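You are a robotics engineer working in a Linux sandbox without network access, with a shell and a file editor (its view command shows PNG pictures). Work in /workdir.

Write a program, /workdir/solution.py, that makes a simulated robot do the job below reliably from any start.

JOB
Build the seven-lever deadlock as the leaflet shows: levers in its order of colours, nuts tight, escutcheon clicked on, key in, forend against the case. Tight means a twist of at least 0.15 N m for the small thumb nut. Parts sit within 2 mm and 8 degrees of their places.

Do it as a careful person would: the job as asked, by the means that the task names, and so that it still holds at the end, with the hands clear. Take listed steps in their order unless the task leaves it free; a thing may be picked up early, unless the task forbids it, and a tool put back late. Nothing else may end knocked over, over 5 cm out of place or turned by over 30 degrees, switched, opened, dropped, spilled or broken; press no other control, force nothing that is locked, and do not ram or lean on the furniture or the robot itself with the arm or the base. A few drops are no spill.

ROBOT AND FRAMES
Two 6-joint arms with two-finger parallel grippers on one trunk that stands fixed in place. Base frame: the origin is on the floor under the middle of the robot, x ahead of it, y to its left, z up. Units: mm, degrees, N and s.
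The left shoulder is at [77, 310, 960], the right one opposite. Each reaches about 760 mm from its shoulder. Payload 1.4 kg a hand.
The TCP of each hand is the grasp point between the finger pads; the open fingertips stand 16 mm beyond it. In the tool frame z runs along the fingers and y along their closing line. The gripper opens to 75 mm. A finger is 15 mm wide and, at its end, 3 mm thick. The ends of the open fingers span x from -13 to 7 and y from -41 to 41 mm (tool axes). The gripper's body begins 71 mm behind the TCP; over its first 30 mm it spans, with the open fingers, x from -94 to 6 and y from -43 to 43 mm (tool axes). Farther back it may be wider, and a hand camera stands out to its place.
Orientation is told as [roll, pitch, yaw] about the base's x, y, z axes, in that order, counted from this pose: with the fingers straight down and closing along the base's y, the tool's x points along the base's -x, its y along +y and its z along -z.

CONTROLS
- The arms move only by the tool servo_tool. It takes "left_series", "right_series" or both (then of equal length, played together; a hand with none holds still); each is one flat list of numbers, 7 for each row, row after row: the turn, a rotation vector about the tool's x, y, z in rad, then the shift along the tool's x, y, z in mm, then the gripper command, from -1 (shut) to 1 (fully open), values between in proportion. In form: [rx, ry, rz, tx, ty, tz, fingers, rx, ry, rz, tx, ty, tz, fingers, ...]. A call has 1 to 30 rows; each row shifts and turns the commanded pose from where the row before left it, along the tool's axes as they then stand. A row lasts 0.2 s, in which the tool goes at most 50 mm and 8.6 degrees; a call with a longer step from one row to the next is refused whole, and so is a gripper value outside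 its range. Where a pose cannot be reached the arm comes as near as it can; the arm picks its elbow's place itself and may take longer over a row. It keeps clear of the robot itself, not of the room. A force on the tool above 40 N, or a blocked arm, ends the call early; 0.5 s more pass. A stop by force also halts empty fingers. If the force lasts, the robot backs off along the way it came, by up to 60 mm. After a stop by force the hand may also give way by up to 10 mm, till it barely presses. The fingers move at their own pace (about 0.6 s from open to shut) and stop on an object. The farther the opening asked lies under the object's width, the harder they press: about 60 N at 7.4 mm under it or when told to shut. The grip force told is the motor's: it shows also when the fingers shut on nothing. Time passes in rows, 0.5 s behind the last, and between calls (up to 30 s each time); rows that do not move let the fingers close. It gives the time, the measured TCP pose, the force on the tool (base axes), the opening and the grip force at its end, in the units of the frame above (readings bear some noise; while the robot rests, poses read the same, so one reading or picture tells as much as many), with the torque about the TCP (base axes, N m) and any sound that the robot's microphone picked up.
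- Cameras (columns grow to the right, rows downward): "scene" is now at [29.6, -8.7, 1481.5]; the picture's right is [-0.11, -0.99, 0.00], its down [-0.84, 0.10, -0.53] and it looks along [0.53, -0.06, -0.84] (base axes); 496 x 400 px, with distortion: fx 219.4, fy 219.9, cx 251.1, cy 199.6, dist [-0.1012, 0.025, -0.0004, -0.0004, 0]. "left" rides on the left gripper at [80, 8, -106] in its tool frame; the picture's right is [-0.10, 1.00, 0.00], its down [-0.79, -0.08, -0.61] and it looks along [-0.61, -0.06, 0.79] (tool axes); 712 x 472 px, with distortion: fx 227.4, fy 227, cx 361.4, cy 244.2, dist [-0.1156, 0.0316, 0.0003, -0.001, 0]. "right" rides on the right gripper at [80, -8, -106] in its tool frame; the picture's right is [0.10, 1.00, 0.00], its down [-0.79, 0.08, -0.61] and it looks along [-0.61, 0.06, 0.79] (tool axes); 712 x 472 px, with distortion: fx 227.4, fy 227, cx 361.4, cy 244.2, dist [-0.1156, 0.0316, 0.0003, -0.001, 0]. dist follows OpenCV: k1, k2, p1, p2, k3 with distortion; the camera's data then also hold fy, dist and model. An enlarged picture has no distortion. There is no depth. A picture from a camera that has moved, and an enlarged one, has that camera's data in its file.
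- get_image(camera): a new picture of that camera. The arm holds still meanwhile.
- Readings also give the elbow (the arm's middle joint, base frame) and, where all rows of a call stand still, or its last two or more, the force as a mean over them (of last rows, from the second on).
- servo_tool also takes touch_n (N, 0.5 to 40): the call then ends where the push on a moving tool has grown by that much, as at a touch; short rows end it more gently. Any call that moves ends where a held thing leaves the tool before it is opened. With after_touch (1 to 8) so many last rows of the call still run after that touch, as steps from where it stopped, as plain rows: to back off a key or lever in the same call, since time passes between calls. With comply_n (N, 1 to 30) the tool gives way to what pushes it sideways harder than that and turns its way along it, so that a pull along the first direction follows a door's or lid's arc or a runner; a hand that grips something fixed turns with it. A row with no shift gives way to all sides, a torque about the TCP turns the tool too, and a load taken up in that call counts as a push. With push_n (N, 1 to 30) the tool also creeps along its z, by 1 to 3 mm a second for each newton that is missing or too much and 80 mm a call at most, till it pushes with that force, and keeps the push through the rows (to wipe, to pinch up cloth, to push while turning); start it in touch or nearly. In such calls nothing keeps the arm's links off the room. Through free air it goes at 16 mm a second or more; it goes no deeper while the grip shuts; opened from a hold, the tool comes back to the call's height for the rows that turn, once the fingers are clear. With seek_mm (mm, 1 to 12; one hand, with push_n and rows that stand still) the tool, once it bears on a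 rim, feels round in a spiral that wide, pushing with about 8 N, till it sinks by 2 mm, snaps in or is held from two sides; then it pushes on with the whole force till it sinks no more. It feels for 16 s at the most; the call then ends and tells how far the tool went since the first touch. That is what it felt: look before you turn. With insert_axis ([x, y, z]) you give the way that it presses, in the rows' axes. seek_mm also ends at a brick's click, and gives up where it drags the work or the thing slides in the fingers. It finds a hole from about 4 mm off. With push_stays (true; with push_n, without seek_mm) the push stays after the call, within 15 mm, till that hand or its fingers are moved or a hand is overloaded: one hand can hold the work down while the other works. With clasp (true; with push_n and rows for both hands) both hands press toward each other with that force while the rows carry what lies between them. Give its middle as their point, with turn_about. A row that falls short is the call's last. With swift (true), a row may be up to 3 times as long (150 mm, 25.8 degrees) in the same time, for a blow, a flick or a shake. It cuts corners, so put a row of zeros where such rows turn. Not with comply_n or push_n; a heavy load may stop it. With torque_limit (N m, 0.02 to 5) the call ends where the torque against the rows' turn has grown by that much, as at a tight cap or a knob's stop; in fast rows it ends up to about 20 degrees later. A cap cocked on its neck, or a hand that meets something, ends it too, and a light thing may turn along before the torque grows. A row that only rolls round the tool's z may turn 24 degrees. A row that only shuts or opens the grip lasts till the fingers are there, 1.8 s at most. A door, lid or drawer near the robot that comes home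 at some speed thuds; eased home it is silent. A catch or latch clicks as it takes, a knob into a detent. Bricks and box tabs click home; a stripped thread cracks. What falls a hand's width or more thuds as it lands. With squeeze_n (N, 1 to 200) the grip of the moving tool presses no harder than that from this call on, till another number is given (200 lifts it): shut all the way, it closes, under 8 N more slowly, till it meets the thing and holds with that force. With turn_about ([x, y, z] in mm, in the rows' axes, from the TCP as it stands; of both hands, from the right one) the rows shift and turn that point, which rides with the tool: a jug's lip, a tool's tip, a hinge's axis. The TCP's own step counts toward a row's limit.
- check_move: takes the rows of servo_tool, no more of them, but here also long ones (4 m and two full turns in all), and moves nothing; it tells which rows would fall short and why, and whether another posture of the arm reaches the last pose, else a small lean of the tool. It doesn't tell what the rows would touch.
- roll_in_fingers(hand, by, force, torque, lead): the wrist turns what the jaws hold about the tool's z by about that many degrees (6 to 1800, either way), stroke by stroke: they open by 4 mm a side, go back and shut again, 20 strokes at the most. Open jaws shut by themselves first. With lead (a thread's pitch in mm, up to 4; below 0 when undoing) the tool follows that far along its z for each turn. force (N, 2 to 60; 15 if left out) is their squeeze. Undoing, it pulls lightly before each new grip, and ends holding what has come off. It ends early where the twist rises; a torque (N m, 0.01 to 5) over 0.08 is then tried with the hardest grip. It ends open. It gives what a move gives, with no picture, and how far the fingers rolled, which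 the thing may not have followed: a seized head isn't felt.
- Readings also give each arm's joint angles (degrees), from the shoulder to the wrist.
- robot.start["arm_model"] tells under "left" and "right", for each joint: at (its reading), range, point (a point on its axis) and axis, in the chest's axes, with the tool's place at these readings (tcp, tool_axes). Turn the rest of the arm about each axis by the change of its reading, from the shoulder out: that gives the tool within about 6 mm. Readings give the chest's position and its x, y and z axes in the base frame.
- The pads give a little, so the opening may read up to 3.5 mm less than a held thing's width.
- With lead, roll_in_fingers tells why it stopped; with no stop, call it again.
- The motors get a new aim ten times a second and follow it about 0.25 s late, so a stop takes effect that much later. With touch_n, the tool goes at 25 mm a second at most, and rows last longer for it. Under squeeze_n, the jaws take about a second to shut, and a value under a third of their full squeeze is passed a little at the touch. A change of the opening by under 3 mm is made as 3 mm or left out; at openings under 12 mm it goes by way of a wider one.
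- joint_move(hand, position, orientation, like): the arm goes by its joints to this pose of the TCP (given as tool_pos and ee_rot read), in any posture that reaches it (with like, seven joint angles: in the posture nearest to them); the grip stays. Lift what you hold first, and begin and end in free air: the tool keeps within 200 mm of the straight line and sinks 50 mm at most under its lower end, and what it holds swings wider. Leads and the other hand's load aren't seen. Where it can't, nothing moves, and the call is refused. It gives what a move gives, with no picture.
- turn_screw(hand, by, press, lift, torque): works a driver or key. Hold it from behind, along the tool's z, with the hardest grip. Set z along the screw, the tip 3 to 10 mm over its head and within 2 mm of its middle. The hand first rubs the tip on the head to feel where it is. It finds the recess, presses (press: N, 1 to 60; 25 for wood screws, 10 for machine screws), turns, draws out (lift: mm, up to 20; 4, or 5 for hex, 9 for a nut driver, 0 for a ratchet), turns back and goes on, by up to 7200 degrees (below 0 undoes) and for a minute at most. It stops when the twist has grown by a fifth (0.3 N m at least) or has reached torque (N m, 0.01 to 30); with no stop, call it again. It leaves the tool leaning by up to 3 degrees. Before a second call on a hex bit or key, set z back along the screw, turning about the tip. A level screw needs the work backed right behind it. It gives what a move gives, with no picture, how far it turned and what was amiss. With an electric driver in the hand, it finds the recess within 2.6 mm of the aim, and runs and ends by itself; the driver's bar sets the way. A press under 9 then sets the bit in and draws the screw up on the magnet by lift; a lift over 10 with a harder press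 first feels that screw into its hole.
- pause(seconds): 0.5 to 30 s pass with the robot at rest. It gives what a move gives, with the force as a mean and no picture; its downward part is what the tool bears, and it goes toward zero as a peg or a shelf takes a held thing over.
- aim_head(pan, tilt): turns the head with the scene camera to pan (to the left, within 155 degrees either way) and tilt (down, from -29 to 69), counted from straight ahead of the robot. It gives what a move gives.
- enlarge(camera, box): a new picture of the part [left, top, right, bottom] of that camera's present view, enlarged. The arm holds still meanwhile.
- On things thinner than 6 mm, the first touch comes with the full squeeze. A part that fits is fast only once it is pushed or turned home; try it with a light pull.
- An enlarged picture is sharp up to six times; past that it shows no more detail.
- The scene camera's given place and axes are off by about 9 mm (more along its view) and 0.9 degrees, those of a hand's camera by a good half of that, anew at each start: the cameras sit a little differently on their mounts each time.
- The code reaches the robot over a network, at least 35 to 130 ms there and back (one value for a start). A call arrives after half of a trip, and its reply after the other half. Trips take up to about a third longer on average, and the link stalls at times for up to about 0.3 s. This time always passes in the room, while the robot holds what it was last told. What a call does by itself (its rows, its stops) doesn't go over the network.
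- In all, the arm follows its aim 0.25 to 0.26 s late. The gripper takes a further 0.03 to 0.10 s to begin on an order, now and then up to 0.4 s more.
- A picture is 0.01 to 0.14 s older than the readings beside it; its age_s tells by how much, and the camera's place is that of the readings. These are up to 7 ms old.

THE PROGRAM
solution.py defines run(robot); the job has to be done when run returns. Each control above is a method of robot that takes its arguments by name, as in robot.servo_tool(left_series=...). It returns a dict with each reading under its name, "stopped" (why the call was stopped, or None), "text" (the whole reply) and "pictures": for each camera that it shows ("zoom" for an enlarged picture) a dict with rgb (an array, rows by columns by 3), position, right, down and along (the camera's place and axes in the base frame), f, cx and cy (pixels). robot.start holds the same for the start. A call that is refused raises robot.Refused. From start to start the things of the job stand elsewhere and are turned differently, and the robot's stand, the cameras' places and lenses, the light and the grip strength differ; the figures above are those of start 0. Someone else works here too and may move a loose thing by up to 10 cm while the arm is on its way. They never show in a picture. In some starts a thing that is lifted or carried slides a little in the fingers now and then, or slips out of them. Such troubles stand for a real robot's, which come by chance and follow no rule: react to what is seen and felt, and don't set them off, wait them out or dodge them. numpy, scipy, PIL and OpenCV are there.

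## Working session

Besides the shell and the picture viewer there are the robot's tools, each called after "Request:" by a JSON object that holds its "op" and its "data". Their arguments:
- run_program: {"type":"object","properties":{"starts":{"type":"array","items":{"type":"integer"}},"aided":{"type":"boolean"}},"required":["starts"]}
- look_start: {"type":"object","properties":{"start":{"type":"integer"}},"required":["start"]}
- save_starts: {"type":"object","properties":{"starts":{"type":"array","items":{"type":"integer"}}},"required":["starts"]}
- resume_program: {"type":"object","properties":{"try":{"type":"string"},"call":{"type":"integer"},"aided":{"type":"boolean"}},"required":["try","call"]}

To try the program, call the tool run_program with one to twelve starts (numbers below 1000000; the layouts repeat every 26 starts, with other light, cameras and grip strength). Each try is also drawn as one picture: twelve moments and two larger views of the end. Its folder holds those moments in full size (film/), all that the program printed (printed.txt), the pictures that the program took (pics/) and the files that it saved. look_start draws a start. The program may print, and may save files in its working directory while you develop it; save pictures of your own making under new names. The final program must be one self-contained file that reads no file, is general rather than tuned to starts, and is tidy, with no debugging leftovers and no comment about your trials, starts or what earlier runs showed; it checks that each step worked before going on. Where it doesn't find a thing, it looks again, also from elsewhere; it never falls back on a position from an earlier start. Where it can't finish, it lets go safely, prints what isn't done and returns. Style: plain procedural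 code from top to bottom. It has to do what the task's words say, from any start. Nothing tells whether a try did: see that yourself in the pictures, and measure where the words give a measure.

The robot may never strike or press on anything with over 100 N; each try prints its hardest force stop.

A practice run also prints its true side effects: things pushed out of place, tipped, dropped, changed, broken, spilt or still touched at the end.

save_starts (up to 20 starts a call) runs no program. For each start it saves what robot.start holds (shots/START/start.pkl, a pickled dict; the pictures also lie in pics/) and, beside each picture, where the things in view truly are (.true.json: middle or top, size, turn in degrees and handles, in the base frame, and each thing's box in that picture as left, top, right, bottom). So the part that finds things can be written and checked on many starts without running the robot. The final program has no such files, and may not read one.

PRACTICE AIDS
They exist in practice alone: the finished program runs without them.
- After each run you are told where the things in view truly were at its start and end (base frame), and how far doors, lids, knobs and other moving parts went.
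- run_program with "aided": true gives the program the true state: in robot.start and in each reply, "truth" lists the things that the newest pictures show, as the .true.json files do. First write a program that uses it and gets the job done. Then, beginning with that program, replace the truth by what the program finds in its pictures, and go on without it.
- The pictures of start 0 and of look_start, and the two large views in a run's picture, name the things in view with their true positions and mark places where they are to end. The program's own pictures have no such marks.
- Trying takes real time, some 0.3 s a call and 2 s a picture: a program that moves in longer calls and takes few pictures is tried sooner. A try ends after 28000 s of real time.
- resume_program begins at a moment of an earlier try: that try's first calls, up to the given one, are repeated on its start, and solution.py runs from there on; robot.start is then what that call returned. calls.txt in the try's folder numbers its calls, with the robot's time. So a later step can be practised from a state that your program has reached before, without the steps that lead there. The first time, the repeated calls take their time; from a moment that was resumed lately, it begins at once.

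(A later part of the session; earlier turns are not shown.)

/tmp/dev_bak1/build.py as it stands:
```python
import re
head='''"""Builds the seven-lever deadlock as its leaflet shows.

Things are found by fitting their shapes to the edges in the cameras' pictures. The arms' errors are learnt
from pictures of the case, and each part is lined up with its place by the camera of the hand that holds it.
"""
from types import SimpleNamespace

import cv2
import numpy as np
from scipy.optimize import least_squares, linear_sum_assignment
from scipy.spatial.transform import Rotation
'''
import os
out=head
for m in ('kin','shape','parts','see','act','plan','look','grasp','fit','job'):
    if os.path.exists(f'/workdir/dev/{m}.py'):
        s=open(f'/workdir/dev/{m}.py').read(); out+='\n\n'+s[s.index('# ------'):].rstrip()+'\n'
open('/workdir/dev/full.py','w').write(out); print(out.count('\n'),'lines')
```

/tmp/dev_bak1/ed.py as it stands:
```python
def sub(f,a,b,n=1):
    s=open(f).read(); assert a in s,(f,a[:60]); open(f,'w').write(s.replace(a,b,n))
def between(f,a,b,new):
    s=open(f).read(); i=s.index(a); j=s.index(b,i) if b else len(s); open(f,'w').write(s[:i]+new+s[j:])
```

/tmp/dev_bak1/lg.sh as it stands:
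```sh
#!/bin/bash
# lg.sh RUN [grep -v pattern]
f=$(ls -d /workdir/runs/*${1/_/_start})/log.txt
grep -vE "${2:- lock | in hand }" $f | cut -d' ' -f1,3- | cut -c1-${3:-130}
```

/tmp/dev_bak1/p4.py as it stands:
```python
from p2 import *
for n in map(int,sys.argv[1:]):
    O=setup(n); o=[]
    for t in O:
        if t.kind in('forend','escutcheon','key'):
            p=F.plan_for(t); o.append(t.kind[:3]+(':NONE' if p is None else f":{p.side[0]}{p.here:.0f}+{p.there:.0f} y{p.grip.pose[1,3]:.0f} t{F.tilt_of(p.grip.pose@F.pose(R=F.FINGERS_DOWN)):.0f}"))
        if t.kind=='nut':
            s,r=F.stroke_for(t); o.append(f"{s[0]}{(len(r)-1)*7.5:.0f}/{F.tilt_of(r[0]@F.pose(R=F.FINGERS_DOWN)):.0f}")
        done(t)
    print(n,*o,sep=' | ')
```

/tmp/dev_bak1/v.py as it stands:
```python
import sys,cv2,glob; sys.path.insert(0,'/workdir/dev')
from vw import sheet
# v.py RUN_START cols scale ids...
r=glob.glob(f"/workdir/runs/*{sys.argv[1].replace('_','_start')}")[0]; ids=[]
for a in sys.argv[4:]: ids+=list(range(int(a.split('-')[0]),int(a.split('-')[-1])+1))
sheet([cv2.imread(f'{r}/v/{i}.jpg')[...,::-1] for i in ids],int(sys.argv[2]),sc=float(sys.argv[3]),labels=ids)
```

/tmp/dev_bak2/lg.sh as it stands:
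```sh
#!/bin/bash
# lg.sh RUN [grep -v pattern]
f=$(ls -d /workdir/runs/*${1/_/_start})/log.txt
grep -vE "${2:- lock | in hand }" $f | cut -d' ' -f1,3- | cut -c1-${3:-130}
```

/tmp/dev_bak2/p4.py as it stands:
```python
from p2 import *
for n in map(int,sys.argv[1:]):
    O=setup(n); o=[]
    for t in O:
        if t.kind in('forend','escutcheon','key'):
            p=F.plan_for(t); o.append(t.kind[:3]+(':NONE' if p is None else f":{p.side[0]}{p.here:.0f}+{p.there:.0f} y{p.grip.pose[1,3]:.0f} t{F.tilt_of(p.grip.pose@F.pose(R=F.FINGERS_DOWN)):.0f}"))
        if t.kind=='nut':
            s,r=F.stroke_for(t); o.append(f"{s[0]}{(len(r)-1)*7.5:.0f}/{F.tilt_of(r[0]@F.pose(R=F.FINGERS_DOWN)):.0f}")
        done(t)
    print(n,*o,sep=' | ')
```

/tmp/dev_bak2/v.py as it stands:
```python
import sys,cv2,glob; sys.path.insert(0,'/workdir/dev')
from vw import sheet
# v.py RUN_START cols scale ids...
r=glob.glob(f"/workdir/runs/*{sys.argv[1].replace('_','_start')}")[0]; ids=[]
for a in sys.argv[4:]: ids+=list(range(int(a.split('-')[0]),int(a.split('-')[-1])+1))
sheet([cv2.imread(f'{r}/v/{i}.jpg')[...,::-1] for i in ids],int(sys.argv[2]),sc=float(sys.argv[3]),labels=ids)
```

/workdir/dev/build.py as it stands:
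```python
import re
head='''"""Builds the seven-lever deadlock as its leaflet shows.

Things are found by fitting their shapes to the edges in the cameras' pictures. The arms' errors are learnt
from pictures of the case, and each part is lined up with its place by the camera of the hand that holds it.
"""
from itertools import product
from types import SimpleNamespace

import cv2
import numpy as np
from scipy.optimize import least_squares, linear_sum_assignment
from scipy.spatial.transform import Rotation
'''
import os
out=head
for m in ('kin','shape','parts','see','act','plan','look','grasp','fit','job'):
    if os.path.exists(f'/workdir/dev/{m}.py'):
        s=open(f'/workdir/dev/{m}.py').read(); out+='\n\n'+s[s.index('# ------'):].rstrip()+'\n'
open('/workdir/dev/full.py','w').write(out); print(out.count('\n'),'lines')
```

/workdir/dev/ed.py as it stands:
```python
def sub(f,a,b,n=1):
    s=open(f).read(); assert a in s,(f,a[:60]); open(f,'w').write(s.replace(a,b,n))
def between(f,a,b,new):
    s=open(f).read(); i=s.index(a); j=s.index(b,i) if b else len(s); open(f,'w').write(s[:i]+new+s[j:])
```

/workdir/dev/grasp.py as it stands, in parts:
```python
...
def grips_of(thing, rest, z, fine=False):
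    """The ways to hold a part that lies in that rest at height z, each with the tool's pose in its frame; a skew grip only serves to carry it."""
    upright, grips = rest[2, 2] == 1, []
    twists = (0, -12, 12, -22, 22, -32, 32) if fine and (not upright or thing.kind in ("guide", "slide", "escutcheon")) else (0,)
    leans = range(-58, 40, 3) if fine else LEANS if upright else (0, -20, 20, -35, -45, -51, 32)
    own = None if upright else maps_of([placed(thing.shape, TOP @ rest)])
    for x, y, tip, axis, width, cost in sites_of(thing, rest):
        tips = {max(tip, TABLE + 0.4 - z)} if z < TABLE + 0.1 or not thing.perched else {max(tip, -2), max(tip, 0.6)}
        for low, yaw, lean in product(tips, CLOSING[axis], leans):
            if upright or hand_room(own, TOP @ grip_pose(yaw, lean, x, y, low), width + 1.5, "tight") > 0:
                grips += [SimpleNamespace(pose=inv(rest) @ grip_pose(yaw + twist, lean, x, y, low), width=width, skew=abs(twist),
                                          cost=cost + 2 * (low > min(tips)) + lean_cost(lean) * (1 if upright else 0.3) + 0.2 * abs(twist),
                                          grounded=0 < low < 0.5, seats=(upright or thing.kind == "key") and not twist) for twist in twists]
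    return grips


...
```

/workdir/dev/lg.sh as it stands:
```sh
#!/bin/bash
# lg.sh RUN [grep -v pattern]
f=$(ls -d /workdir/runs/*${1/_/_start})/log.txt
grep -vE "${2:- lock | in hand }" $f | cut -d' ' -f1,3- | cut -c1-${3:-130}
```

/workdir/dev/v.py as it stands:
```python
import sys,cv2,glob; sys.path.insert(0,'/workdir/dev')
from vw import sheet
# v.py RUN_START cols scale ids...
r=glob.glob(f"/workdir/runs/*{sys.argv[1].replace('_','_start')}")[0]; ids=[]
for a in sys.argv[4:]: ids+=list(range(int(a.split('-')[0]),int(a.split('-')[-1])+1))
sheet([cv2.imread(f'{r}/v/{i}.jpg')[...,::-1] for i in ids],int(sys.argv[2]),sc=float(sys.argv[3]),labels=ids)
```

```bash
cd /workdir/dev; ./lg.sh 49_4 ' lock | in hand ' 230 | head -120
```

```text
665 v152 plan key left [-13.2 -1.3 25.9|-19.3 67.1 -13.0] 7.76 inf 23.50 [480.2 167.4 744.0|110.4 29.6 -110.4]
668 v153 locate key (0.58) [1.7 -3.0 -1.8|0.2 0.0 -0.1]
675 v153 at grip [-1.2 0.1 0.9|0.1 -0.3 -0.1]
676 v153 gripped 4.40 5.50
683 v153 set down key [-0.2 -0.8 1.1|0.1 -0.2 0.1]
684 v153 let go 0.00 0.30 12
687 v153 plan key left [-12.3 0.0 64.6|0.0 122.0 0.0] 6.55 11.67 37.60 None
689 v154 locate key (0.28) [-0.8 7.3 -1.3|0.0 -0.0 11.8]
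690 v155 locate key (0.51) [0.4 2.6 -7.8|0.0 0.0 21.9]
690 v155 plan key left [-13.2 -0.0 32.0|-147.4 0.0 -103.2] 0.24 inf 23.50 [432.6 89.8 744.0|-46.7 80.9 46.7]
693 v156 locate key (0.57) [-1.2 0.2 -3.6|0.3 -0.2 -0.0]
700 v156 at grip [-1.1 -1.6 0.8|0.2 -0.3 -0.0]
701 v156 gripped 4.30 5.50
709 v156 set down key [0.3 -1.0 0.9|0.2 0.1 -0.1]
710 v156 let go 0.00 0.20 12
713 v156 plan key left [-12.6 0.0 62.8|0.0 110.0 0.0] 2.24 38.92 43.60 None
716 v157 locate key (0.42) [0.6 0.3 -2.0|0.0 0.0 -0.5]
717 v158 locate key (0.56) [1.5 0.2 -6.9|0.0 -0.0 -0.5]
723 v158 at grip [0.2 -0.7 0.5|-0.0 0.7 -0.1]
724 v158 gripped 24.40 25.60
727 v158 watch right 34 (0.17 [280.0 -278.1 1000.0|-38.5 135.5 14.0])
733 v162 peck 0 -0.10 [0.9 1.3 34.9|0.7 -0.0 -0.1]
736 v164 peck 1 -0.10 [3.2 -1.1 34.9|0.5 -0.2 -0.7]
739 v166 peck 2 -0.66 [1.0 -2.4 34.3|0.2 -0.4 -0.3]
742 v168 peck 3 -0.77 [3.2 -1.5 34.2|0.5 -0.7 -0.0]
745 v170 peck 4 -9.38 [-5.2 1.0 25.6|0.2 0.3 1.0]
748 v172 peck 5 -9.42 [-2.1 -0.1 25.6|-0.1 1.0 0.3]
749 v172 sink 0 25.58 23.53 5.94 (-0.80 0.20 3.20)
750 v172 sink 1 23.53 21.12 8.88 (-1.70 -0.50 1.90)
751 v172 sink 2 21.12 20.19 11.26 (-1.90 -1.60 2.20)
757 v176 peck 0 -2.39 [-1.2 -0.9 32.6|-0.1 0.7 -0.1]
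760 v178 peck 1 -4.42 [-0.1 0.7 30.6|0.1 0.4 -0.0]
761 v178 sink 0 30.58 28.66 4.13 (-0.90 0.40 2.00)
762 v178 sink 1 28.66 23.27 3.96 (-1.80 -0.30 1.00)
763 v178 sink 0 23.27 19.49 5.30 (0.20 -0.70 1.00)
764 v178 sink 1 19.49 5.47 2.25 (-1.30 -0.10 1.20)
765 v178 sink 0 5.47 -4.27 0.49 (0.20 0.00 1.40)
765 v178 before release 0 (-4.27 0.49)
766 v178 let go -13.79 0.10 12
771 v179 seated key 0.23 0.14 [0.0 0.3 35.8|0.2 -0.0 0.0]
776 v180 seated key 0.21 0.21 [0.1 -0.2 -0.5|-0.0 0.2 -0.2]
779 v181 seated key 0.13 0.13 [0.1 -0.0 -0.5|0.2 -0.3 -0.1]
781 v182 bearings 0.62 [0.5 0.7 -1.7|0.1 0.3 0.0]
781 v182 lying key ((0.61 3.49 [416.8 60.0 798.2|61.8 72.6 -48.9]) (0.60 3.26 [417.1 60.2 798.0|80.3 -69.5 87.6]) (0.48 2.23 [406.3 55.7 797.9|87.8 -59.6 94.1]))
783 v183 bearings 0.58 [-0.2 -0.7 -0.8|-0.3 0.1 -0.3]
783 v183 confirm key [416.8 60.0 798.2|61.8 72.6 -48.9] ((0.67 3.85 [412.9 56.5 804.7|58.5 79.4 -51.5]) (0.66 3.71 [412.8 55.6 800.9|57.5 77.4 -51.7]))
783 v183 found again key [412.9 56.5 806.7|58.5 79.4 -51.5] True
783 v183 nudge key left [432.2 0.7 816.4|155.9 90.0 0.0] [-30.3  17.5   0. ]
785 v184 bearings 0.60 [-0.5 -0.8 -0.6|0.0 0.4 -0.4]
785 v184 locate key (0.57) [-1.2 0.5 0.1|0.2 0.1 -0.3]
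793 v185 bearings 0.65 [0.9 1.0 -1.5|-0.0 0.1 -0.0]
793 v185 lying key ((0.52 2.65 [342.0 30.0 759.5|22.7 87.1 -18.5]) (0.45 2.06 [340.8 27.3 776.5|23.1 94.8 -16.4]))
793 v185 lying key ((0.61 3.56 [347.6 31.0 740.5|86.7 -37.1 139.7]) (0.60 3.40 [346.6 31.2 740.6|22.2 67.6 -19.9]) (0.58 3.16 [345.5 31.7 742.4|94.6 -29.7 127.3]))
795 v186 bearings 0.63 [1.1 0.6 -1.2|0.0 0.2 -0.0]
795 v186 confirm key [347.6 31.0 740.5|86.7 -37.1 139.7] ((0.69 4.20 [349.9 31.7 741.0|25.6 58.8 -15.7]) (0.67 4.10 [348.4 31.1 742.4|24.0 60.6 -17.3]))
795 v186 found again key [349.9 31.7 742.8|25.6 58.8 -15.7] True
795 v186 plan key right [-12.7 -0.0 34.4|-159.7 0.0 -83.1] 8.20 inf 23.50 [480.2 167.4 744.0|110.4 29.6 -110.4]
799 v187 locate key (0.61) [-2.9 0.4 -0.2|-0.8 0.8 1.0]
804 v187 at grip [0.0 -0.0 0.9|0.1 -0.1 0.2]
805 v187 gripped 4.50 5.50
813 v187 set down key [-3.9 1.0 -3.0|0.1 -0.5 -0.0]
814 v187 let go -0.02 -0.06 12
817 v187 plan key left [-12.3 0.0 64.6|0.0 122.0 0.0] 6.75 11.67 37.60 None
821 v188 locate key (0.41) [1.3 2.2 -4.1|-0.0 0.0 -0.2]
822 v189 locate key (0.55) [1.7 2.1 -8.3|-0.0 -0.0 -0.6]
829 v189 at grip [0.3 1.2 0.8|0.1 1.9 0.2]
830 v189 gripped 24.40 25.60
836 v189 watch right 33 (0.21 [280.0 -278.5 1000.0|-40.3 135.1 14.7])
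842 v193 peck 0 -0.33 [1.6 -5.6 34.7|-0.9 -0.5 0.2]
845 v195 peck 1 -0.80 [2.1 -0.5 34.2|-1.1 -1.1 -0.0]
848 v197 peck 2 -0.93 [0.1 0.8 34.1|-0.4 -1.7 0.1]
851 v199 peck 3 -8.93 [-3.5 -3.3 26.1|-1.1 -0.8 0.1]
854 v201 peck 4 -7.58 [-8.9 -2.4 27.4|-1.2 6.4 0.2]
857 v203 peck 5 -1.60 [3.1 -1.1 33.4|-0.5 -1.1 -0.6]
858 v203 sink 0 33.40 32.98 6.65 (0.00 -0.10 3.90)
859 v203 sink 1 32.98 18.98 8.42 (-2.00 0.60 0.70)
860 v203 sink 0 18.98 3.83 13.27 (-0.80 0.50 0.70)
861 v203 sink 0 3.83 -0.47 13.40 (-0.50 1.90 2.50)
861 v203 before release 0 (-0.47 13.40)
862 v203 let go -15.79 0.21 12
867 v204 seated key 0.18 0.18 [-0.0 0.0 0.2|-0.1 0.1 -0.0]
872 v205 seated key 0.23 0.23 [0.2 0.1 -0.5|0.6 -0.2 -0.2]
875 v206 seated key 0.18 0.18 [-0.1 0.1 -0.6|0.4 0.2 -0.1]
877 v207 bearings 0.63 [0.5 1.0 -1.8|0.0 -0.0 0.1]
877 v207 lying key ()
877 v207 lying key ()
893 v208 lying key ((0.63 3.85 [293.0 -6.5 742.8|92.7 -50.5 92.5]) (0.54 3.10 [298.7 -3.1 743.0|49.2 80.0 -49.3]))
895 v209 confirm key [293.0 -6.5 742.8|92.7 -50.5 92.5] ((0.67 4.10 [293.1 -2.6 741.2|92.0 -51.2 91.6]) (0.66 4.08 [293.0 -2.5 741.0|92.1 -51.2 91.5]))
895 v209 found again key [293.1 -2.6 744.0|91.8 -51.3 91.8] False
895 v209 plan key right [12.6 0.0 62.8|147.4 -0.0 -103.2] 2.24 38.92 43.60 None
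898 v210 locate key (0.36) [-3.0 -1.2 -3.1|0.0 0.0 -5.5]
899 v211 locate key (0.46) [-3.5 4.3 -7.7|-0.0 0.0 6.9]
```

```bash
cd /workdir/dev; cat parts.py; python3 v.py 49_4 4 0.6 163 164 169 170 199 200 201 203
```

```text
from shape import *

# ---------------------------------------------------------------- the kit
# Each part's frame lies under its middle, with the axes that it has in the lock.
# The lock's frame lies on the table under the case: x runs toward the bolt, y toward the levers.
TABLE = 740.0
FLOOR, RIM, LEVER, TAIL, COVER = 25.0, 48.0, 2.62, 3.5, 4.0
PIVOT, POCKET, STUDS = (-32.0, 10.0), (-4.0, -15.0), ((-39.0, -17.0), (36.0, -16.0))
PIVOT_TOP, STUD_TOP = 51.4, 63.1
KEYHOLE = keyhole(3.4, 6.55, 3.3, -7.2)
SHEET = rect(-210, 210, 0, 297)
PANEL_X, PANEL_Y, PANEL_W, PANEL_H = -200.7, 8.6, 66.9, 86.0
BELLIES = ((1.2, 6.5), (2.1, 7.5), (2.9, 9.0), (3.6, 10.3), (4.3, 11.0))


def upright(shape):
    """Stands a shape that was drawn lying down on edge: its x, y and z become y, z and x."""
    return placed(shape, pose(R=[[0, 0, 1], [1, 0, 0], [0, 1, 0]]))


def case_shape():
    x, y = POCKET
    wall = [(-50, -29), (-47.24, -29), (-47.24, 26.24), (47.24, 26.24), (47.24, 23.57), (50, 23.57), (50, 29), (-50, 29)]
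    return join(cushion(-65.9, 43.4, -51.27, 51.27, -0.5, 7.6, 2.15),
                *[solid(circle(-56.24, side * 41.12, 12, 6, -7.5), 7, 11.36) for side in (-1, 1)],
                block(-41.87, 31.84, -38.6, -29.35, 7, 28.9), block(-41.87, 31.84, 29.35, 38.6, 7, 28.9),
                block(-46, 37.5, -28.1, 28.1, 7, 21.8), block(-50, 50, -29, 29, 21.8, FLOOR),
                solid(wall, FLOOR, 47.6), block(-47.24, 47.24, -29, -26.24, FLOOR, 33.5), block(47.24, 50, -29, -3.4, FLOOR, 47.6),
                solid(rect(x - 10, x + 10, y - 11.1, y + 11.1), FLOOR, FLOOR + 3, [rect(x - 8.55, x + 8.55, y - 9.5, y + 9.5)]),
                pin(*PIVOT, 6, FLOOR, PIVOT_TOP, 4.16, 1.92), upright(pin(-16.8, 35.5, 4, 50, 59, 2.4, 1.6)),
                *[solid(circle(*stud, 9.07), FLOOR, RIM) for stud in STUDS], *[pin(*stud, 5, RIM, STUD_TOP, 3, 1.2) for stud in STUDS])


def lever_shape(cut):
    depth, half = BELLIES[cut]
    belly = [(5 + half * t, -12 + depth * (1 - t * t)) for t in np.linspace(-1, 1, 7)]
    edge = [(-31, 5.8), (-31, -5.8), (-25, -9), (-14, -12), *belly, (30, -12), (31, -10.5), (31, 9), (27, 12), (-14, 12), (-25, 9)]
    low, high = 0.95 * (cut - 2) - 2, 0.95 * (cut - 2) + 2
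    gate = [(3.8, -4), (9.6, -4), (9.6, low), (14, low), (14, -4), (19.8, -4), (19.8, 4), (14, 4), (14, high), (9.6, high), (9.6, 4), (3.8, 4)]
    return solid(edge, 0, LEVER, [circle(-23, 0, 6.5), gate])


def slide_shape():
    tail = [(-53.5, -10), (-22.6, -10), (-22.6, -6), (-12.3, -6), (-12.3, -10), (22.75, -10), (22.75, 10), (-53.5, 10)]
    stump = [(z, rect(-5.5 - r, -5.5 + r, -r, r)) for z, r in ((TAIL, 2.43), (20.8, 2.43), (22.4, 1.45))]
    return join(solid(tail, 0, TAIL, [rect(-49, -35.45, -3.5, 3.5)]), loft(stump), block(22.75, 53.5, -12.85, 12.85, 0, 13.3))


def cover_shape():
    x, y = POCKET
    holes = [circle(*PIVOT, 6.6), rect(x - 7.4, x + 7.4, y - 9.85, y + 9.85), *[circle(*stud, 5.8) for stud in STUDS]]
    return solid(rect(-50, 50, -29, 29, 2), 0, COVER, holes)


def key_shape():
    bow = circle(0, 0, 2, 32) * (12.8, 10.9) + (0, 58.8)
    return join(solid(circle(0, 0, 5.5), 0, 48), block(-1.2, 1.2, -9.4, -2.5, 0.8, 17), solid(circle(0, 0, 7.9), 36.7, 39.2),
                upright(solid(bow, -1.85, 1.85, [circle(0, 62.6, 7.6)])))


def forend_shape():
    holes = [rect(-3.5, 23.5, 6, 21.5), circle(-17, 17, 6.2), circle(-37, 17, 4.8), circle(37, 17, 4.8)]
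    return upright(solid(rect(-44, 44, 0, 34, 3), -2, 2, holes))


def leaflet_shape():
    """The leaflet's sheet, in its own plane, with the lines between its panels."""
    xs, ys = PANEL_X + PANEL_W * np.arange(7), PANEL_Y + PANEL_H * np.arange(4)
    lines = [[(xs[0], y), (xs[-1], y)] for y in ys] + [[(x, ys[int(k in (3, 5))]), (x, ys[-1])] for k, x in enumerate(xs)]
    lines += list(zip(SHEET, np.roll(SHEET, -1, 0)))
    strips = [np.c_[rect(-210, 210, y, y + 9), np.full(4, -0.5)] for y in range(0, 297, 9)]
    return {"quads": np.array(strips), "ends": np.pad(np.array(lines), ((0, 0), (0, 0), (0, 1))),
            "sides": np.tile([(0, 0, 1.0), (0, 0, -1.0)], (len(lines), 1, 1))}


def finger_shape():
    levels = ((-48, -66, 6.5, 1.5, 23), (-32, -46, 6.5, 1.0, 16.2), (-10.6, -27.8, 6.5, 0.2, 7.2), (7, -12.9, 6.5, 0, 3.85),
              (15.16, -5.6, 6.16, 0, 2.5), (16, -3.05, 5, 0.64, 2.3))
    return loft([(z, rect(back, front, inner, outer)) for z, back, front, inner, outer in levels], foot=False)


def fingers(opening):
    """Both fingers in the tool's frame."""
    one = placed(SHAPES["finger"], flat(y=opening / 2))
    other = placed(one, np.diag([1.0, -1, 1, 1]))
    return {**join(one, {**other, "quads": other["quads"][:, ::-1]}), "crease": -2}


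def socket(outline, height, hole):
    """A stand with a hole that a part stands in; only its outer edges are sought in pictures."""
    hollow = join(solid(outline, -6, 0), solid(outline, 0, height, [hole]))
    return {**solid(outline, -6, height), "quads": hollow["quads"]}


def resting(kind, turn):
    """A part's pose, turned so, on a level top with its middle over the origin."""
    points = apply(pose(R=rot(turn)), SHAPES[kind]["quads"]).reshape(-1, 3)
    return pose(-np.r_[points[:, :2].min(0) / 2 + points[:, :2].max(0) / 2, points[:, 2].min()], rot(turn))


SHAPES = {
    "case": case_shape(),
    "leaflet": leaflet_shape(),
    "guide": solid(rect(-8.11, 8.11, -9.12, 9.12, 2), 0, 22.5, [keyhole(3.52, 6.56, 3.3, -7)]),
    "slide": slide_shape(),
    "lever": lever_shape(2),
    "cover": cover_shape(),
    "nut": join(loft([(2.75, circle(0, 0, 20.3, 48)), (11, circle(0, 0, 19.95, 48))], [circle(0, 0, 5.4)]), solid(circle(0, 0, 12), 0, 2.75)),
    "escutcheon": join(solid(rect(-10.8, 10.8, -13.3, 13.3, 6.7), 4, 12, [KEYHOLE]), solid(rect(-7, 7, -9.3, 9.3, 1.5), 0, 4, [KEYHOLE])),
    "key": key_shape(),
    "forend": forend_shape(),
    "finger": finger_shape(),
}
# The turns in which a part may come to lie when it falls, and all its rests: upright, and turned so.
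SIDES = [(90, 0, 0), (-90, 0, 0), (0, 90, 0), (0, -90, 0)]
TUMBLES = {
    "guide": SIDES,
    "slide": [*SIDES[:2], (142, 0, 0), (-142, 0, 0), (179.5, 0, -13.8)],
    "lever": [(180, 0, 0)],
    "cover": [(180, 0, 0)],
    "nut": [SIDES[0], (180, 0, 0)],
    "escutcheon": [*SIDES, (180, 0, 0)],
    "key": [*SIDES[2:], (87, 0, 0)],
    "forend": SIDES[2:],
}
RESTS = {kind: [np.eye(4)] + [resting(kind, turn) for turn in turns] for kind, turns in TUMBLES.items()}
# What some of the parts rest on at first, in the part's frame, and how high it holds them.
STANDS = {
    "lever": (18.0, plain(join(block(-29, 29, -31, 31, -18, -8), block(-20, -14, -31, 31, -8, 0), block(14, 20, -31, 31, -8, 0)))),
    "cover": (18.0, join(block(-35, 35, -27, 27, -18, -8), block(-35, 35, -17.9, -12.1, -8, 0), block(-35, 35, 12.1, 17.9, -8, 0))),
    "key": (6.0, socket(rect(-30, 30, -31.5, 24.5), 21.7, keyhole(0, 7, 3.6, -10.5))),
    "forend": (6.0, socket(rect(-22, 22, -52, 52), 7.8, rect(-5, 5, -48, 48))),
}
# Flat outlines by which each kind is searched for on the whole top.
MARKS = {
    "case": SHAPES["case"],
    "guide": solid(rect(-8, 8, -9, 9, 2), 21.5, 22, [keyhole(3.5, 6.5, 3.3, -7)]),
    "slide": solid(rect(-53.5, 22.75, -10, 10), 3, TAIL, [rect(-49, -35.5, -3.5, 3.5)]),
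    "lever": SHAPES["lever"],
    "cover": STANDS["cover"][1],
    "nut": solid(circle(0, 0, 20), 10.5, 11, [circle(0, 0, 5.4)]),
    "escutcheon": solid(rect(-10.8, 10.8, -13.3, 13.3, 6.7), 11.5, 12, [KEYHOLE]),
    "key": block(-30, 30, -31.5, 24.5, 21.2, 21.7),
    "forend": block(-22, 22, -52, 52, 7.3, 7.8),
}
# The guide stands loose in its pocket: the fingers keep out of this room round it.
GUIDE_ROOM = block(-10, 10, -11, 11, 0, 23.3)
# The trunk that carries the arms, and the head's mast.
TRUNK_X, TRUNK_Z = 166.0, 893.0
ROBOT = plain(join(block(-100, TRUNK_X, -410, 410, 800, TRUNK_Z), block(-100, 70, -50, 50, 893, 1300)))
```

View /workdir/pics/m.png

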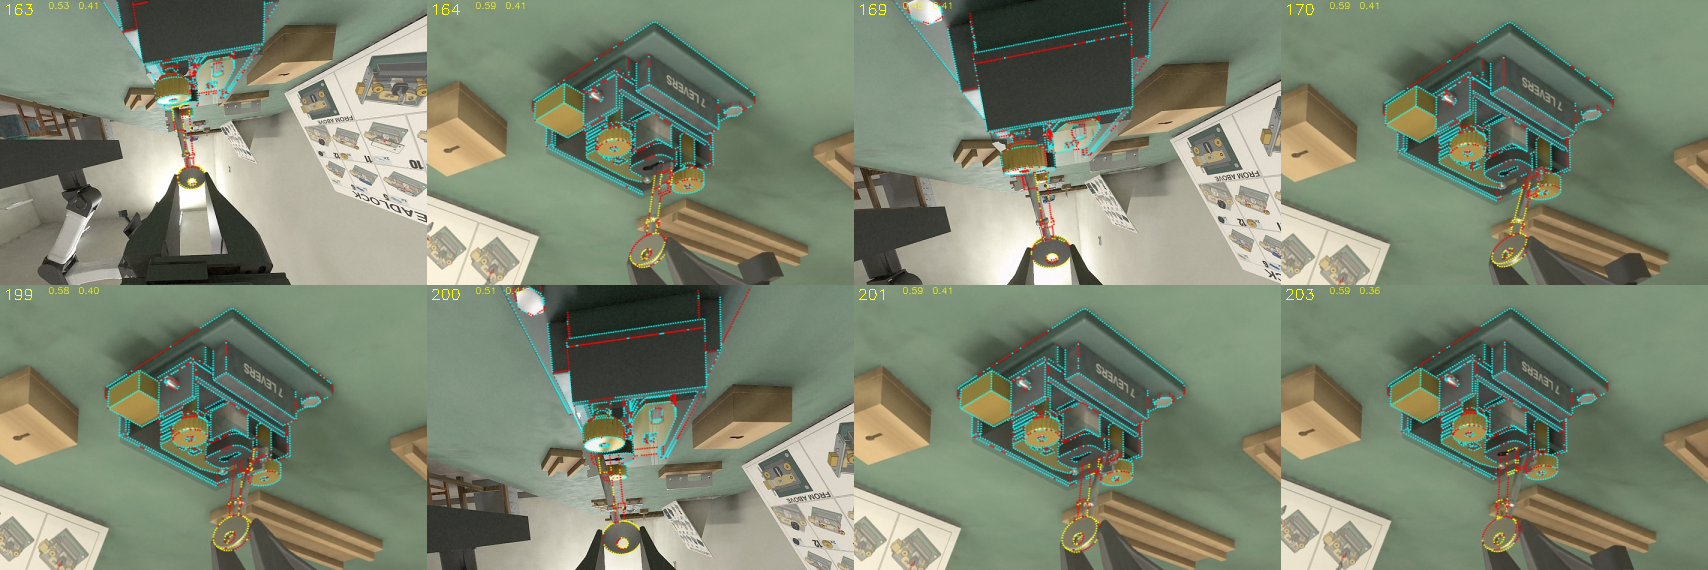

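```bash
cd /workdir/dev; cat > e.py <<'E'
from ed import *
sub('grasp.py','seats=(upright or thing.kind == "key") and not twist) for twist in twists]','seats=(upright or thing.kind == "key" and width < 6) and not twist)\n                          for twist in twists]')
E
python3 e.py; python3 build.py; timeout 550 python3 p3.py 1 4 key 2>&1 | cut -c1-220 | tail -20
```

```text
2340 lines
9 key 2 [566. -85.]: NONE 2s
1 key 3 [452. -26.]: r -35>0 up0 off21 [479. -62.]; l -45>seat 45 1s
8 key 2 [523. -37.]: NONE 2s
0 key 2 [623. -82.]: r -45>seat 45 0s
```

Request:
{"op": "resume_program", "data": {"try": "048_start4", "call": 665, "aided": true}}

```text
start 4: the program ran to its end; ended at 1990 s after 61 calls; force stops 0; side effects: none; picture: runs/050_start4/film.png
truly, at the start (base frame, mm): deadlock slide middle [294.0, 26.0, 751.0], turned 102.0 degrees; key guide middle [452.0, -313.0, 751.0], turned 174.0 degrees; deadlock lever middle [365.0, 241.0, 759.0], turned 179.0 degrees; deadlock lever middle [513.0, 305.0, 759.0], turned -177.0 degrees; deadlock lever middle [371.0, 357.0, 759.0], turned 178.0 degrees; deadlock lever middle [526.0, 190.0, 759.0], turned -172.0 degrees; deadlock lever middle [362.0, 183.0, 759.0], turned 174.0 degrees; deadlock lever middle [368.0, 299.0, 759.0], turned 178.0 degrees; deadlock lever middle [520.0, 247.0, 759.0], turned -172.0 degrees; deadlock cover middle [344.0, -174.0, 760.0], turned -121.0 degrees; deadlock key middle [538.0, -81.0, 781.0], turned -104.0 degrees; deadlock forend middle [547.0, -292.0, 763.0], turned -98.0 degrees; small thumb nut middle [262.0, -148.0, 745.0], turned -124.0 degrees; small thumb nut middle [476.0, -383.0, 745.0], turned -64.0 degrees; keyhole escutcheon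 middle [373.0, -308.0, 746.0], turned -67.0 degrees; cover rest middle [344.0, -174.0, 749.0], turned -121.0 degrees
truly, at the end (base frame, mm): deadlock slide middle [445.0, -19.0, 776.0], turned -90.0 degrees; key guide middle [420.0, -1.0, 776.0], turned -90.0 degrees; deadlock lever middle [445.0, 4.0, 786.0], turned -90.0 degrees; deadlock cover middle [435.0, -5.0, 790.0], turned -90.0 degrees; deadlock key middle [563.0, 17.0, 743.0], turned 95.0 degrees; deadlock forend middle [547.0, -292.0, 763.0], turned -98.0 degrees; small thumb nut middle [419.0, -41.0, 798.0], turned 123.0 degrees; small thumb nut middle [418.0, 34.0, 798.0], turned 159.0 degrees; keyhole escutcheon middle [420.0, -1.0, 794.0], turned -89.0 degrees; latch plate middle [335.0, -661.0, 760.0], turned 3.0 degrees; long lever rest middle [367.0, 270.0, 749.0], turned -93.0 degrees; latch plate middle [335.0, -723.0, 760.0], turned -2.0 degrees; cover rest middle [344.0, -174.0, 749.0], turned -121.0 degrees; bore plate middle [455.0, -717.0, 760.0], turned 3.0 degrees; latch plate middle [335.0, -785.0, 760.0], turned 1.0 degrees; long plate rest middle [335.0, -785.0, 749.0], turned -90.0 degrees
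Stopped: no hand can take the key to its place. Not done: rest.
```

```bash
cd /workdir/dev; ./lg.sh 50_4 ' lock | in hand ' 200 | head -30; cat p2.py p4.py; cat q1.py
```

```text
665 v152 nudge key left [570.2 28.6 757.4|71.6 124.0 -26.1] [17.3 10.   0. ]
668 v153 locate key (0.59) [1.6 -4.6 -1.8|0.2 0.0 -0.6]
677 v154 bearings 0.93 [3.1 -2.5 1.0|-0.2 -0.0 -0.5]
677 v154 lying key ((0.53 2.73 [523.8 30.0 743.2|0.7 90.0 -1.0]) (0.50 2.62 [523.9 27.8 742.7|126.7 -1.8 126.4]))
677 v154 lying key ((0.53 2.73 [523.8 30.0 743.2|0.7 90.0 -1.0]) (0.50 2.62 [523.9 27.8 742.7|126.7 -1.8 126.4]))
679 v155 bearings 0.93 [1.7 -3.4 0.8|-0.1 -0.2 -0.5]
679 v155 confirm key [523.8 30.0 743.2|0.7 90.0 -1.0] ((0.61 3.35 [527.6 22.8 739.1|0.3 89.9 -0.0]) (0.60 3.31 [523.5 25.8 742.4|0.4 89.9 0.1]))
679 v155 found again key [527.6 22.8 744.0|0.1 90.0 -0.1] False
679 v155 nudge key left [583.4 27.9 757.4|71.6 124.0 -26.1] [17.3 10.   0. ]
681 v156 locate key (0.57) [-0.4 1.3 -1.5|0.2 -0.0 -0.2]
688 v157 bearings 0.95 [3.5 -2.3 0.7|-0.1 -0.1 -0.4]
688 v157 lying key ((0.52 2.73 [533.0 29.8 742.3|1.4 90.0 -1.0]))
688 v157 lying key ((0.52 2.73 [533.0 29.8 742.3|1.4 90.0 -1.0]))
690 v158 bearings 0.90 [2.1 -5.0 -1.0|-0.0 -0.0 -0.1]
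690 v158 confirm key [533.0 29.8 742.3|1.4 90.0 -1.0] ((0.65 3.69 [536.0 25.7 739.6|-0.7 90.0 1.6]) (0.64 3.61 [536.6 25.0 738.9|-0.8 89.8 1.8]))
690 v158 found again key [536.0 25.8 744.0|-1.1 90.0 1.1] False
690 v158 nudge key left [591.7 32.5 757.4|71.6 124.0 -26.1] [-17.3 -10.    0. ]
692 v159 locate key (0.57) [0.4 -1.0 -1.4|0.1 -0.0 -0.6]
699 v160 bearings 0.95 [2.0 -3.1 -0.0|-0.0 -0.1 -0.7]
699 v160 lying key ((0.62 3.57 [522.2 21.2 742.9|0.3 89.9 0.1]) (0.53 2.82 [521.4 22.4 744.0|1.0 90.2 -0.8]))
701 v161 confirm key [522.2 21.2 742.9|0.3 89.9 0.1] ((0.69 3.99 [526.0 19.0 742.4|1.0 90.3 0.6]) (0.68 3.93 [525.9 19.4 742.7|1.1 90.3 0.6]))
701 v161 found again key [525.9 19.1 744.0|0.2 90.0 -0.2] False
701 v161 nudge key left [581.7 24.2 757.4|71.6 124.0 -26.1] [17.3 10.   0. ]
703 v162 locate key (0.58) [-0.9 -2.3 -0.8|0.2 -0.0 -0.4]
710 v163 bearings 0.95 [2.5 -3.1 0.5|-0.1 -0.2 -0.7]
710 v163 lying key ((0.50 2.67 [527.5 21.9 743.1|-0.8 90.1 1.0]) (0.47 2.41 [526.4 20.9 743.8|-125.8 -2.5 -126.1]))
710 v163 lying key ((0.50 2.67 [527.5 21.9 743.1|-0.8 90.1 1.0]) (0.47 2.41 [526.4 20.9 743.8|-125.8 -2.5 -126.1]))
712 v164 bearings 0.98 [3.2 -2.7 0.3|-0.0 -0.1 -0.2]
712 v164 confirm key [527.5 21.9 743.1|-0.8 90.1 1.0] ((0.68 3.97 [528.2 20.5 742.4|-1.6 90.4 2.7]) (0.68 3.95 [528.2 20.6 742.4|-1.7 90.3 2.7]))
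712 v164 found again key [528.1 20.6 744.0|-2.2 90.0 2.2] False
import pickle,sys,time,numpy as np,full as F
from full import S,SimpleNamespace as NS
np.set_printoptions(precision=1,suppress=True,linewidth=200)
S.arms={s:NS(usual=np.zeros(6)) for s in F.SIGN}
L=pickle.load(open('layouts.pkl','rb'))
NM={'deadlock slide':'slide','key guide':'guide','keyhole escutcheon':'escutcheon','deadlock lever':'lever','small thumb nut':'nut','deadlock cover':'cover','deadlock key':'key','deadlock forend':'forend'}
def setup(n):
    cx,cy=L[n]['case']
    S.things=[NS(kind='case',shape=F.SHAPES['case'],stand=None,built=True,pose=F.flat(cx,cy,740,-90))]; S.stands=[]; S.held=None; S.working=None
    for t in L[n]['things']:
        k=NM.get(t['name'])
        if k: S.things.append(NS(kind=k,shape=F.SHAPES[k],stand=F.STANDS[k][1] if k in F.STANDS else None,built=False,missed=[],perched=False,sure=True,pose=F.flat(*t['centre'][:2],t['foot_top_z'][0],t['yaw']),colour=np.zeros(3)))
    S.watching=None; S.ground=F.cv2.convexHull(np.float32(np.concatenate([F.corners(F.looks(t),t.pose)[:,:2] for t in S.things]+[[(cx+130,cy+200),(cx+130,cy-200)]])))
    S.colours=np.zeros((7,3)); return F.build_order()
def done(t):
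    if t.stand is not None: S.stands.append(F.placed(t.stand,t.pose))
    t.pose=t.seat; t.stand=None; t.built=True
if __name__=='__main__':
  for n in range(20):
    O=setup(n)
    for t in O[:-1]: done(t)
    t=O[-1]; maps=(F.height_maps(),F.height_maps(t)); out=[]
    for side in F.SIGN:
      for yaw in (90,-90):
        a=b=c=''
        for lean in range(-80,81,10):
            G=F.pose(R=F.rot((0,0,yaw))@F.FINGERS_DOWN@F.rot((0,lean,0)))@F.flat(-.4,0,-10); G=F.shifted(G,(0,-40,18-F.apply(G,F.TIP_CORNERS)[:,2].min()))
            g=NS(pose=G,width=4); p=F.pick_cost(side,g,t.pose,maps)[0]<np.inf; s=F.seat_cost(side,g,t,maps[1])[0]<np.inf
            rp=F.reach_cost(side,[t.pose@G])<np.inf; rs=F.reach_cost(side,[t.seat@G])<np.inf
            a+='P' if p else '-' if rp else '.'; b+='S' if s else '-' if rs else '.'
        if yaw==90: out.append(a+' '+b)
    print(f'{n:2}',*out,t.pose[:2,3],L[n]['case'][0].round(),sep='  ')
from f1 import *
from harness import fmt
F.note=lambda *a: print('   ',*[fmt(x) for x in a])
ld('48_4',665); t=of_kind('key')[0]; maps=(height_maps(),height_maps(t)); rest=rest_of(t)
ln=lambda T: np.degrees(np.arctan2(T[2,0],-T[2,2]))
for fine in (False,):
  for g in grips_of(t,rest,740,fine):
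    if g.skew or abs(ln(t.seat@g.pose))>75: continue
    T=t.seat@g.pose
    print(g.width,round(ln(t.pose@g.pose)),round(ln(T)),'rise',round(camera_rise(T)),'drop',round(release_height(maps[1],T,g.width),1),[(s[0],fmt(pick_cost(s,g,t.pose,maps)[0]),fmt(reach_cost(s,[T])),fmt(seat_cost(s,g,t,maps[1])[0])) for s in SIGN])
print(onward_grips(t,rest,maps[1]).__len__(), t.clear)
import pickle,sys,numpy as np,full as F,glob
from full import S,SimpleNamespace as NS
np.set_printoptions(precision=1,suppress=True,linewidth=200)
F.note=lambda *a:None
def ld(run,call=None):
    d=glob.glob(f'/workdir/runs/*{run.replace("_","_start")}')[0]
    cs=sorted(int(p.split('_')[-1][:-4]) for p in glob.glob(d+'/cp_*.pkl')); c=max(x for x in cs if call is None or x<=call)
    vars(S).update(pickle.load(open(f'{d}/cp_{c}.pkl','rb'))[0]); return d
def vw(d,n): return pickle.load(open(f'{d}/v/{n}.pkl','rb'))
if __name__=='__main__':
    d=ld('28_11',300); v=vw(d,79); T=v['pose']@F.inv(S.arms['left'].mount)
    t=[t for t in S.order if not t.built][0]; maps=F.height_maps(t)
    print(F.inv(F.of_kind('case')[0].pose)@T)
    print([(s,round(F.hand_room(maps,F.shifted(T,(0,0,-0.5)),23.5+s,'tight'),2)) for s in (0,3,4.5,6.5,9.5,13.5)])
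    for run in ('28_10','28_2'):
        ld(run); t=[t for t in S.order if not t.built][0]; print(run,t.kind,t.pose[:3,3],F.yaw_of(t.pose),{s:a.usual for s,a in S.arms.items()})
        maps=(F.height_maps(),F.height_maps(t)); rows=[]
        for side in F.SIGN:
            for g in F.grips_of(t):
                T=t.pose@g.pose; q=np.array([F.inverse(side,P) for P in (T,F.shifted(T,(0,0,F.HOVER)))])
                jr=min(F.joint_room(q),F.joint_room(q-S.arms[side].usual))
                op=g.width+9; room=min(F.hand_room(maps[0],T,op,'near'),F.hand_room(maps[1],T,g.width,'tight'))
                rows.append((min(jr-4,room,0 if F.clear_of_trunk(side,T,op) else -5),side,F.rotvec(g.pose[:3,:3]),g.pose[:3,3],F.tilt_of(T@F.pose(R=F.FINGERS_DOWN)),jr,room,F.clear_of_trunk(side,T,op),F.seat_cost(side,g,t,maps[1])[0],q[0]))
        for r in sorted(rows,key=lambda r:-r[0])[:7]: print('  ',*[f'{a:.1f}' if isinstance(a,float) else a for a in r])
```

```bash
mkdir -p /tmp/w; cd /tmp/w; python3 /workdir/dev/p4.py 2>&1 | cut -c1-200 | tail -30
```

```text
5.5 -20 70 rise 111 drop 34.4 [('l', 'inf', 'inf', 'inf'), ('r', 'inf', 'inf', 'inf')]
5.5 -35 55 rise 126 drop 22.5 [('l', 'inf', 'inf', 'inf'), ('r', 'inf', 'inf', 'inf')]
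5.5 -45 45 rise 132 drop 17.2 [('l', 'inf', 'inf', 'inf'), ('r', 'inf', 'inf', 'inf')]
25.6 20 -70 rise -39 drop 0 [('l', 'inf', '0.00', 'inf'), ('r', 'inf', 'inf', 'inf')]
25.6 32 -58 rise -12 drop 0 [('l', 'inf', '0.00', 'inf'), ('r', 'inf', 'inf', 'inf')]
25.6 -20 70 rise 111 drop 3.1 [('l', 'inf', 'inf', 'inf'), ('r', 'inf', 'inf', 'inf')]
25.6 -35 55 rise 126 drop 0 [('l', 'inf', 'inf', 'inf'), ('r', 'inf', 'inf', 'inf')]
25.6 -45 45 rise 132 drop 0 [('l', 'inf', 'inf', 'inf'), ('r', 'inf', 'inf', 'inf')]
25.6 -51 39 rise 133 drop 0 [('l', 'inf', 'inf', 'inf'), ('r', 'inf', 'inf', 'inf')]
0 35.0
```

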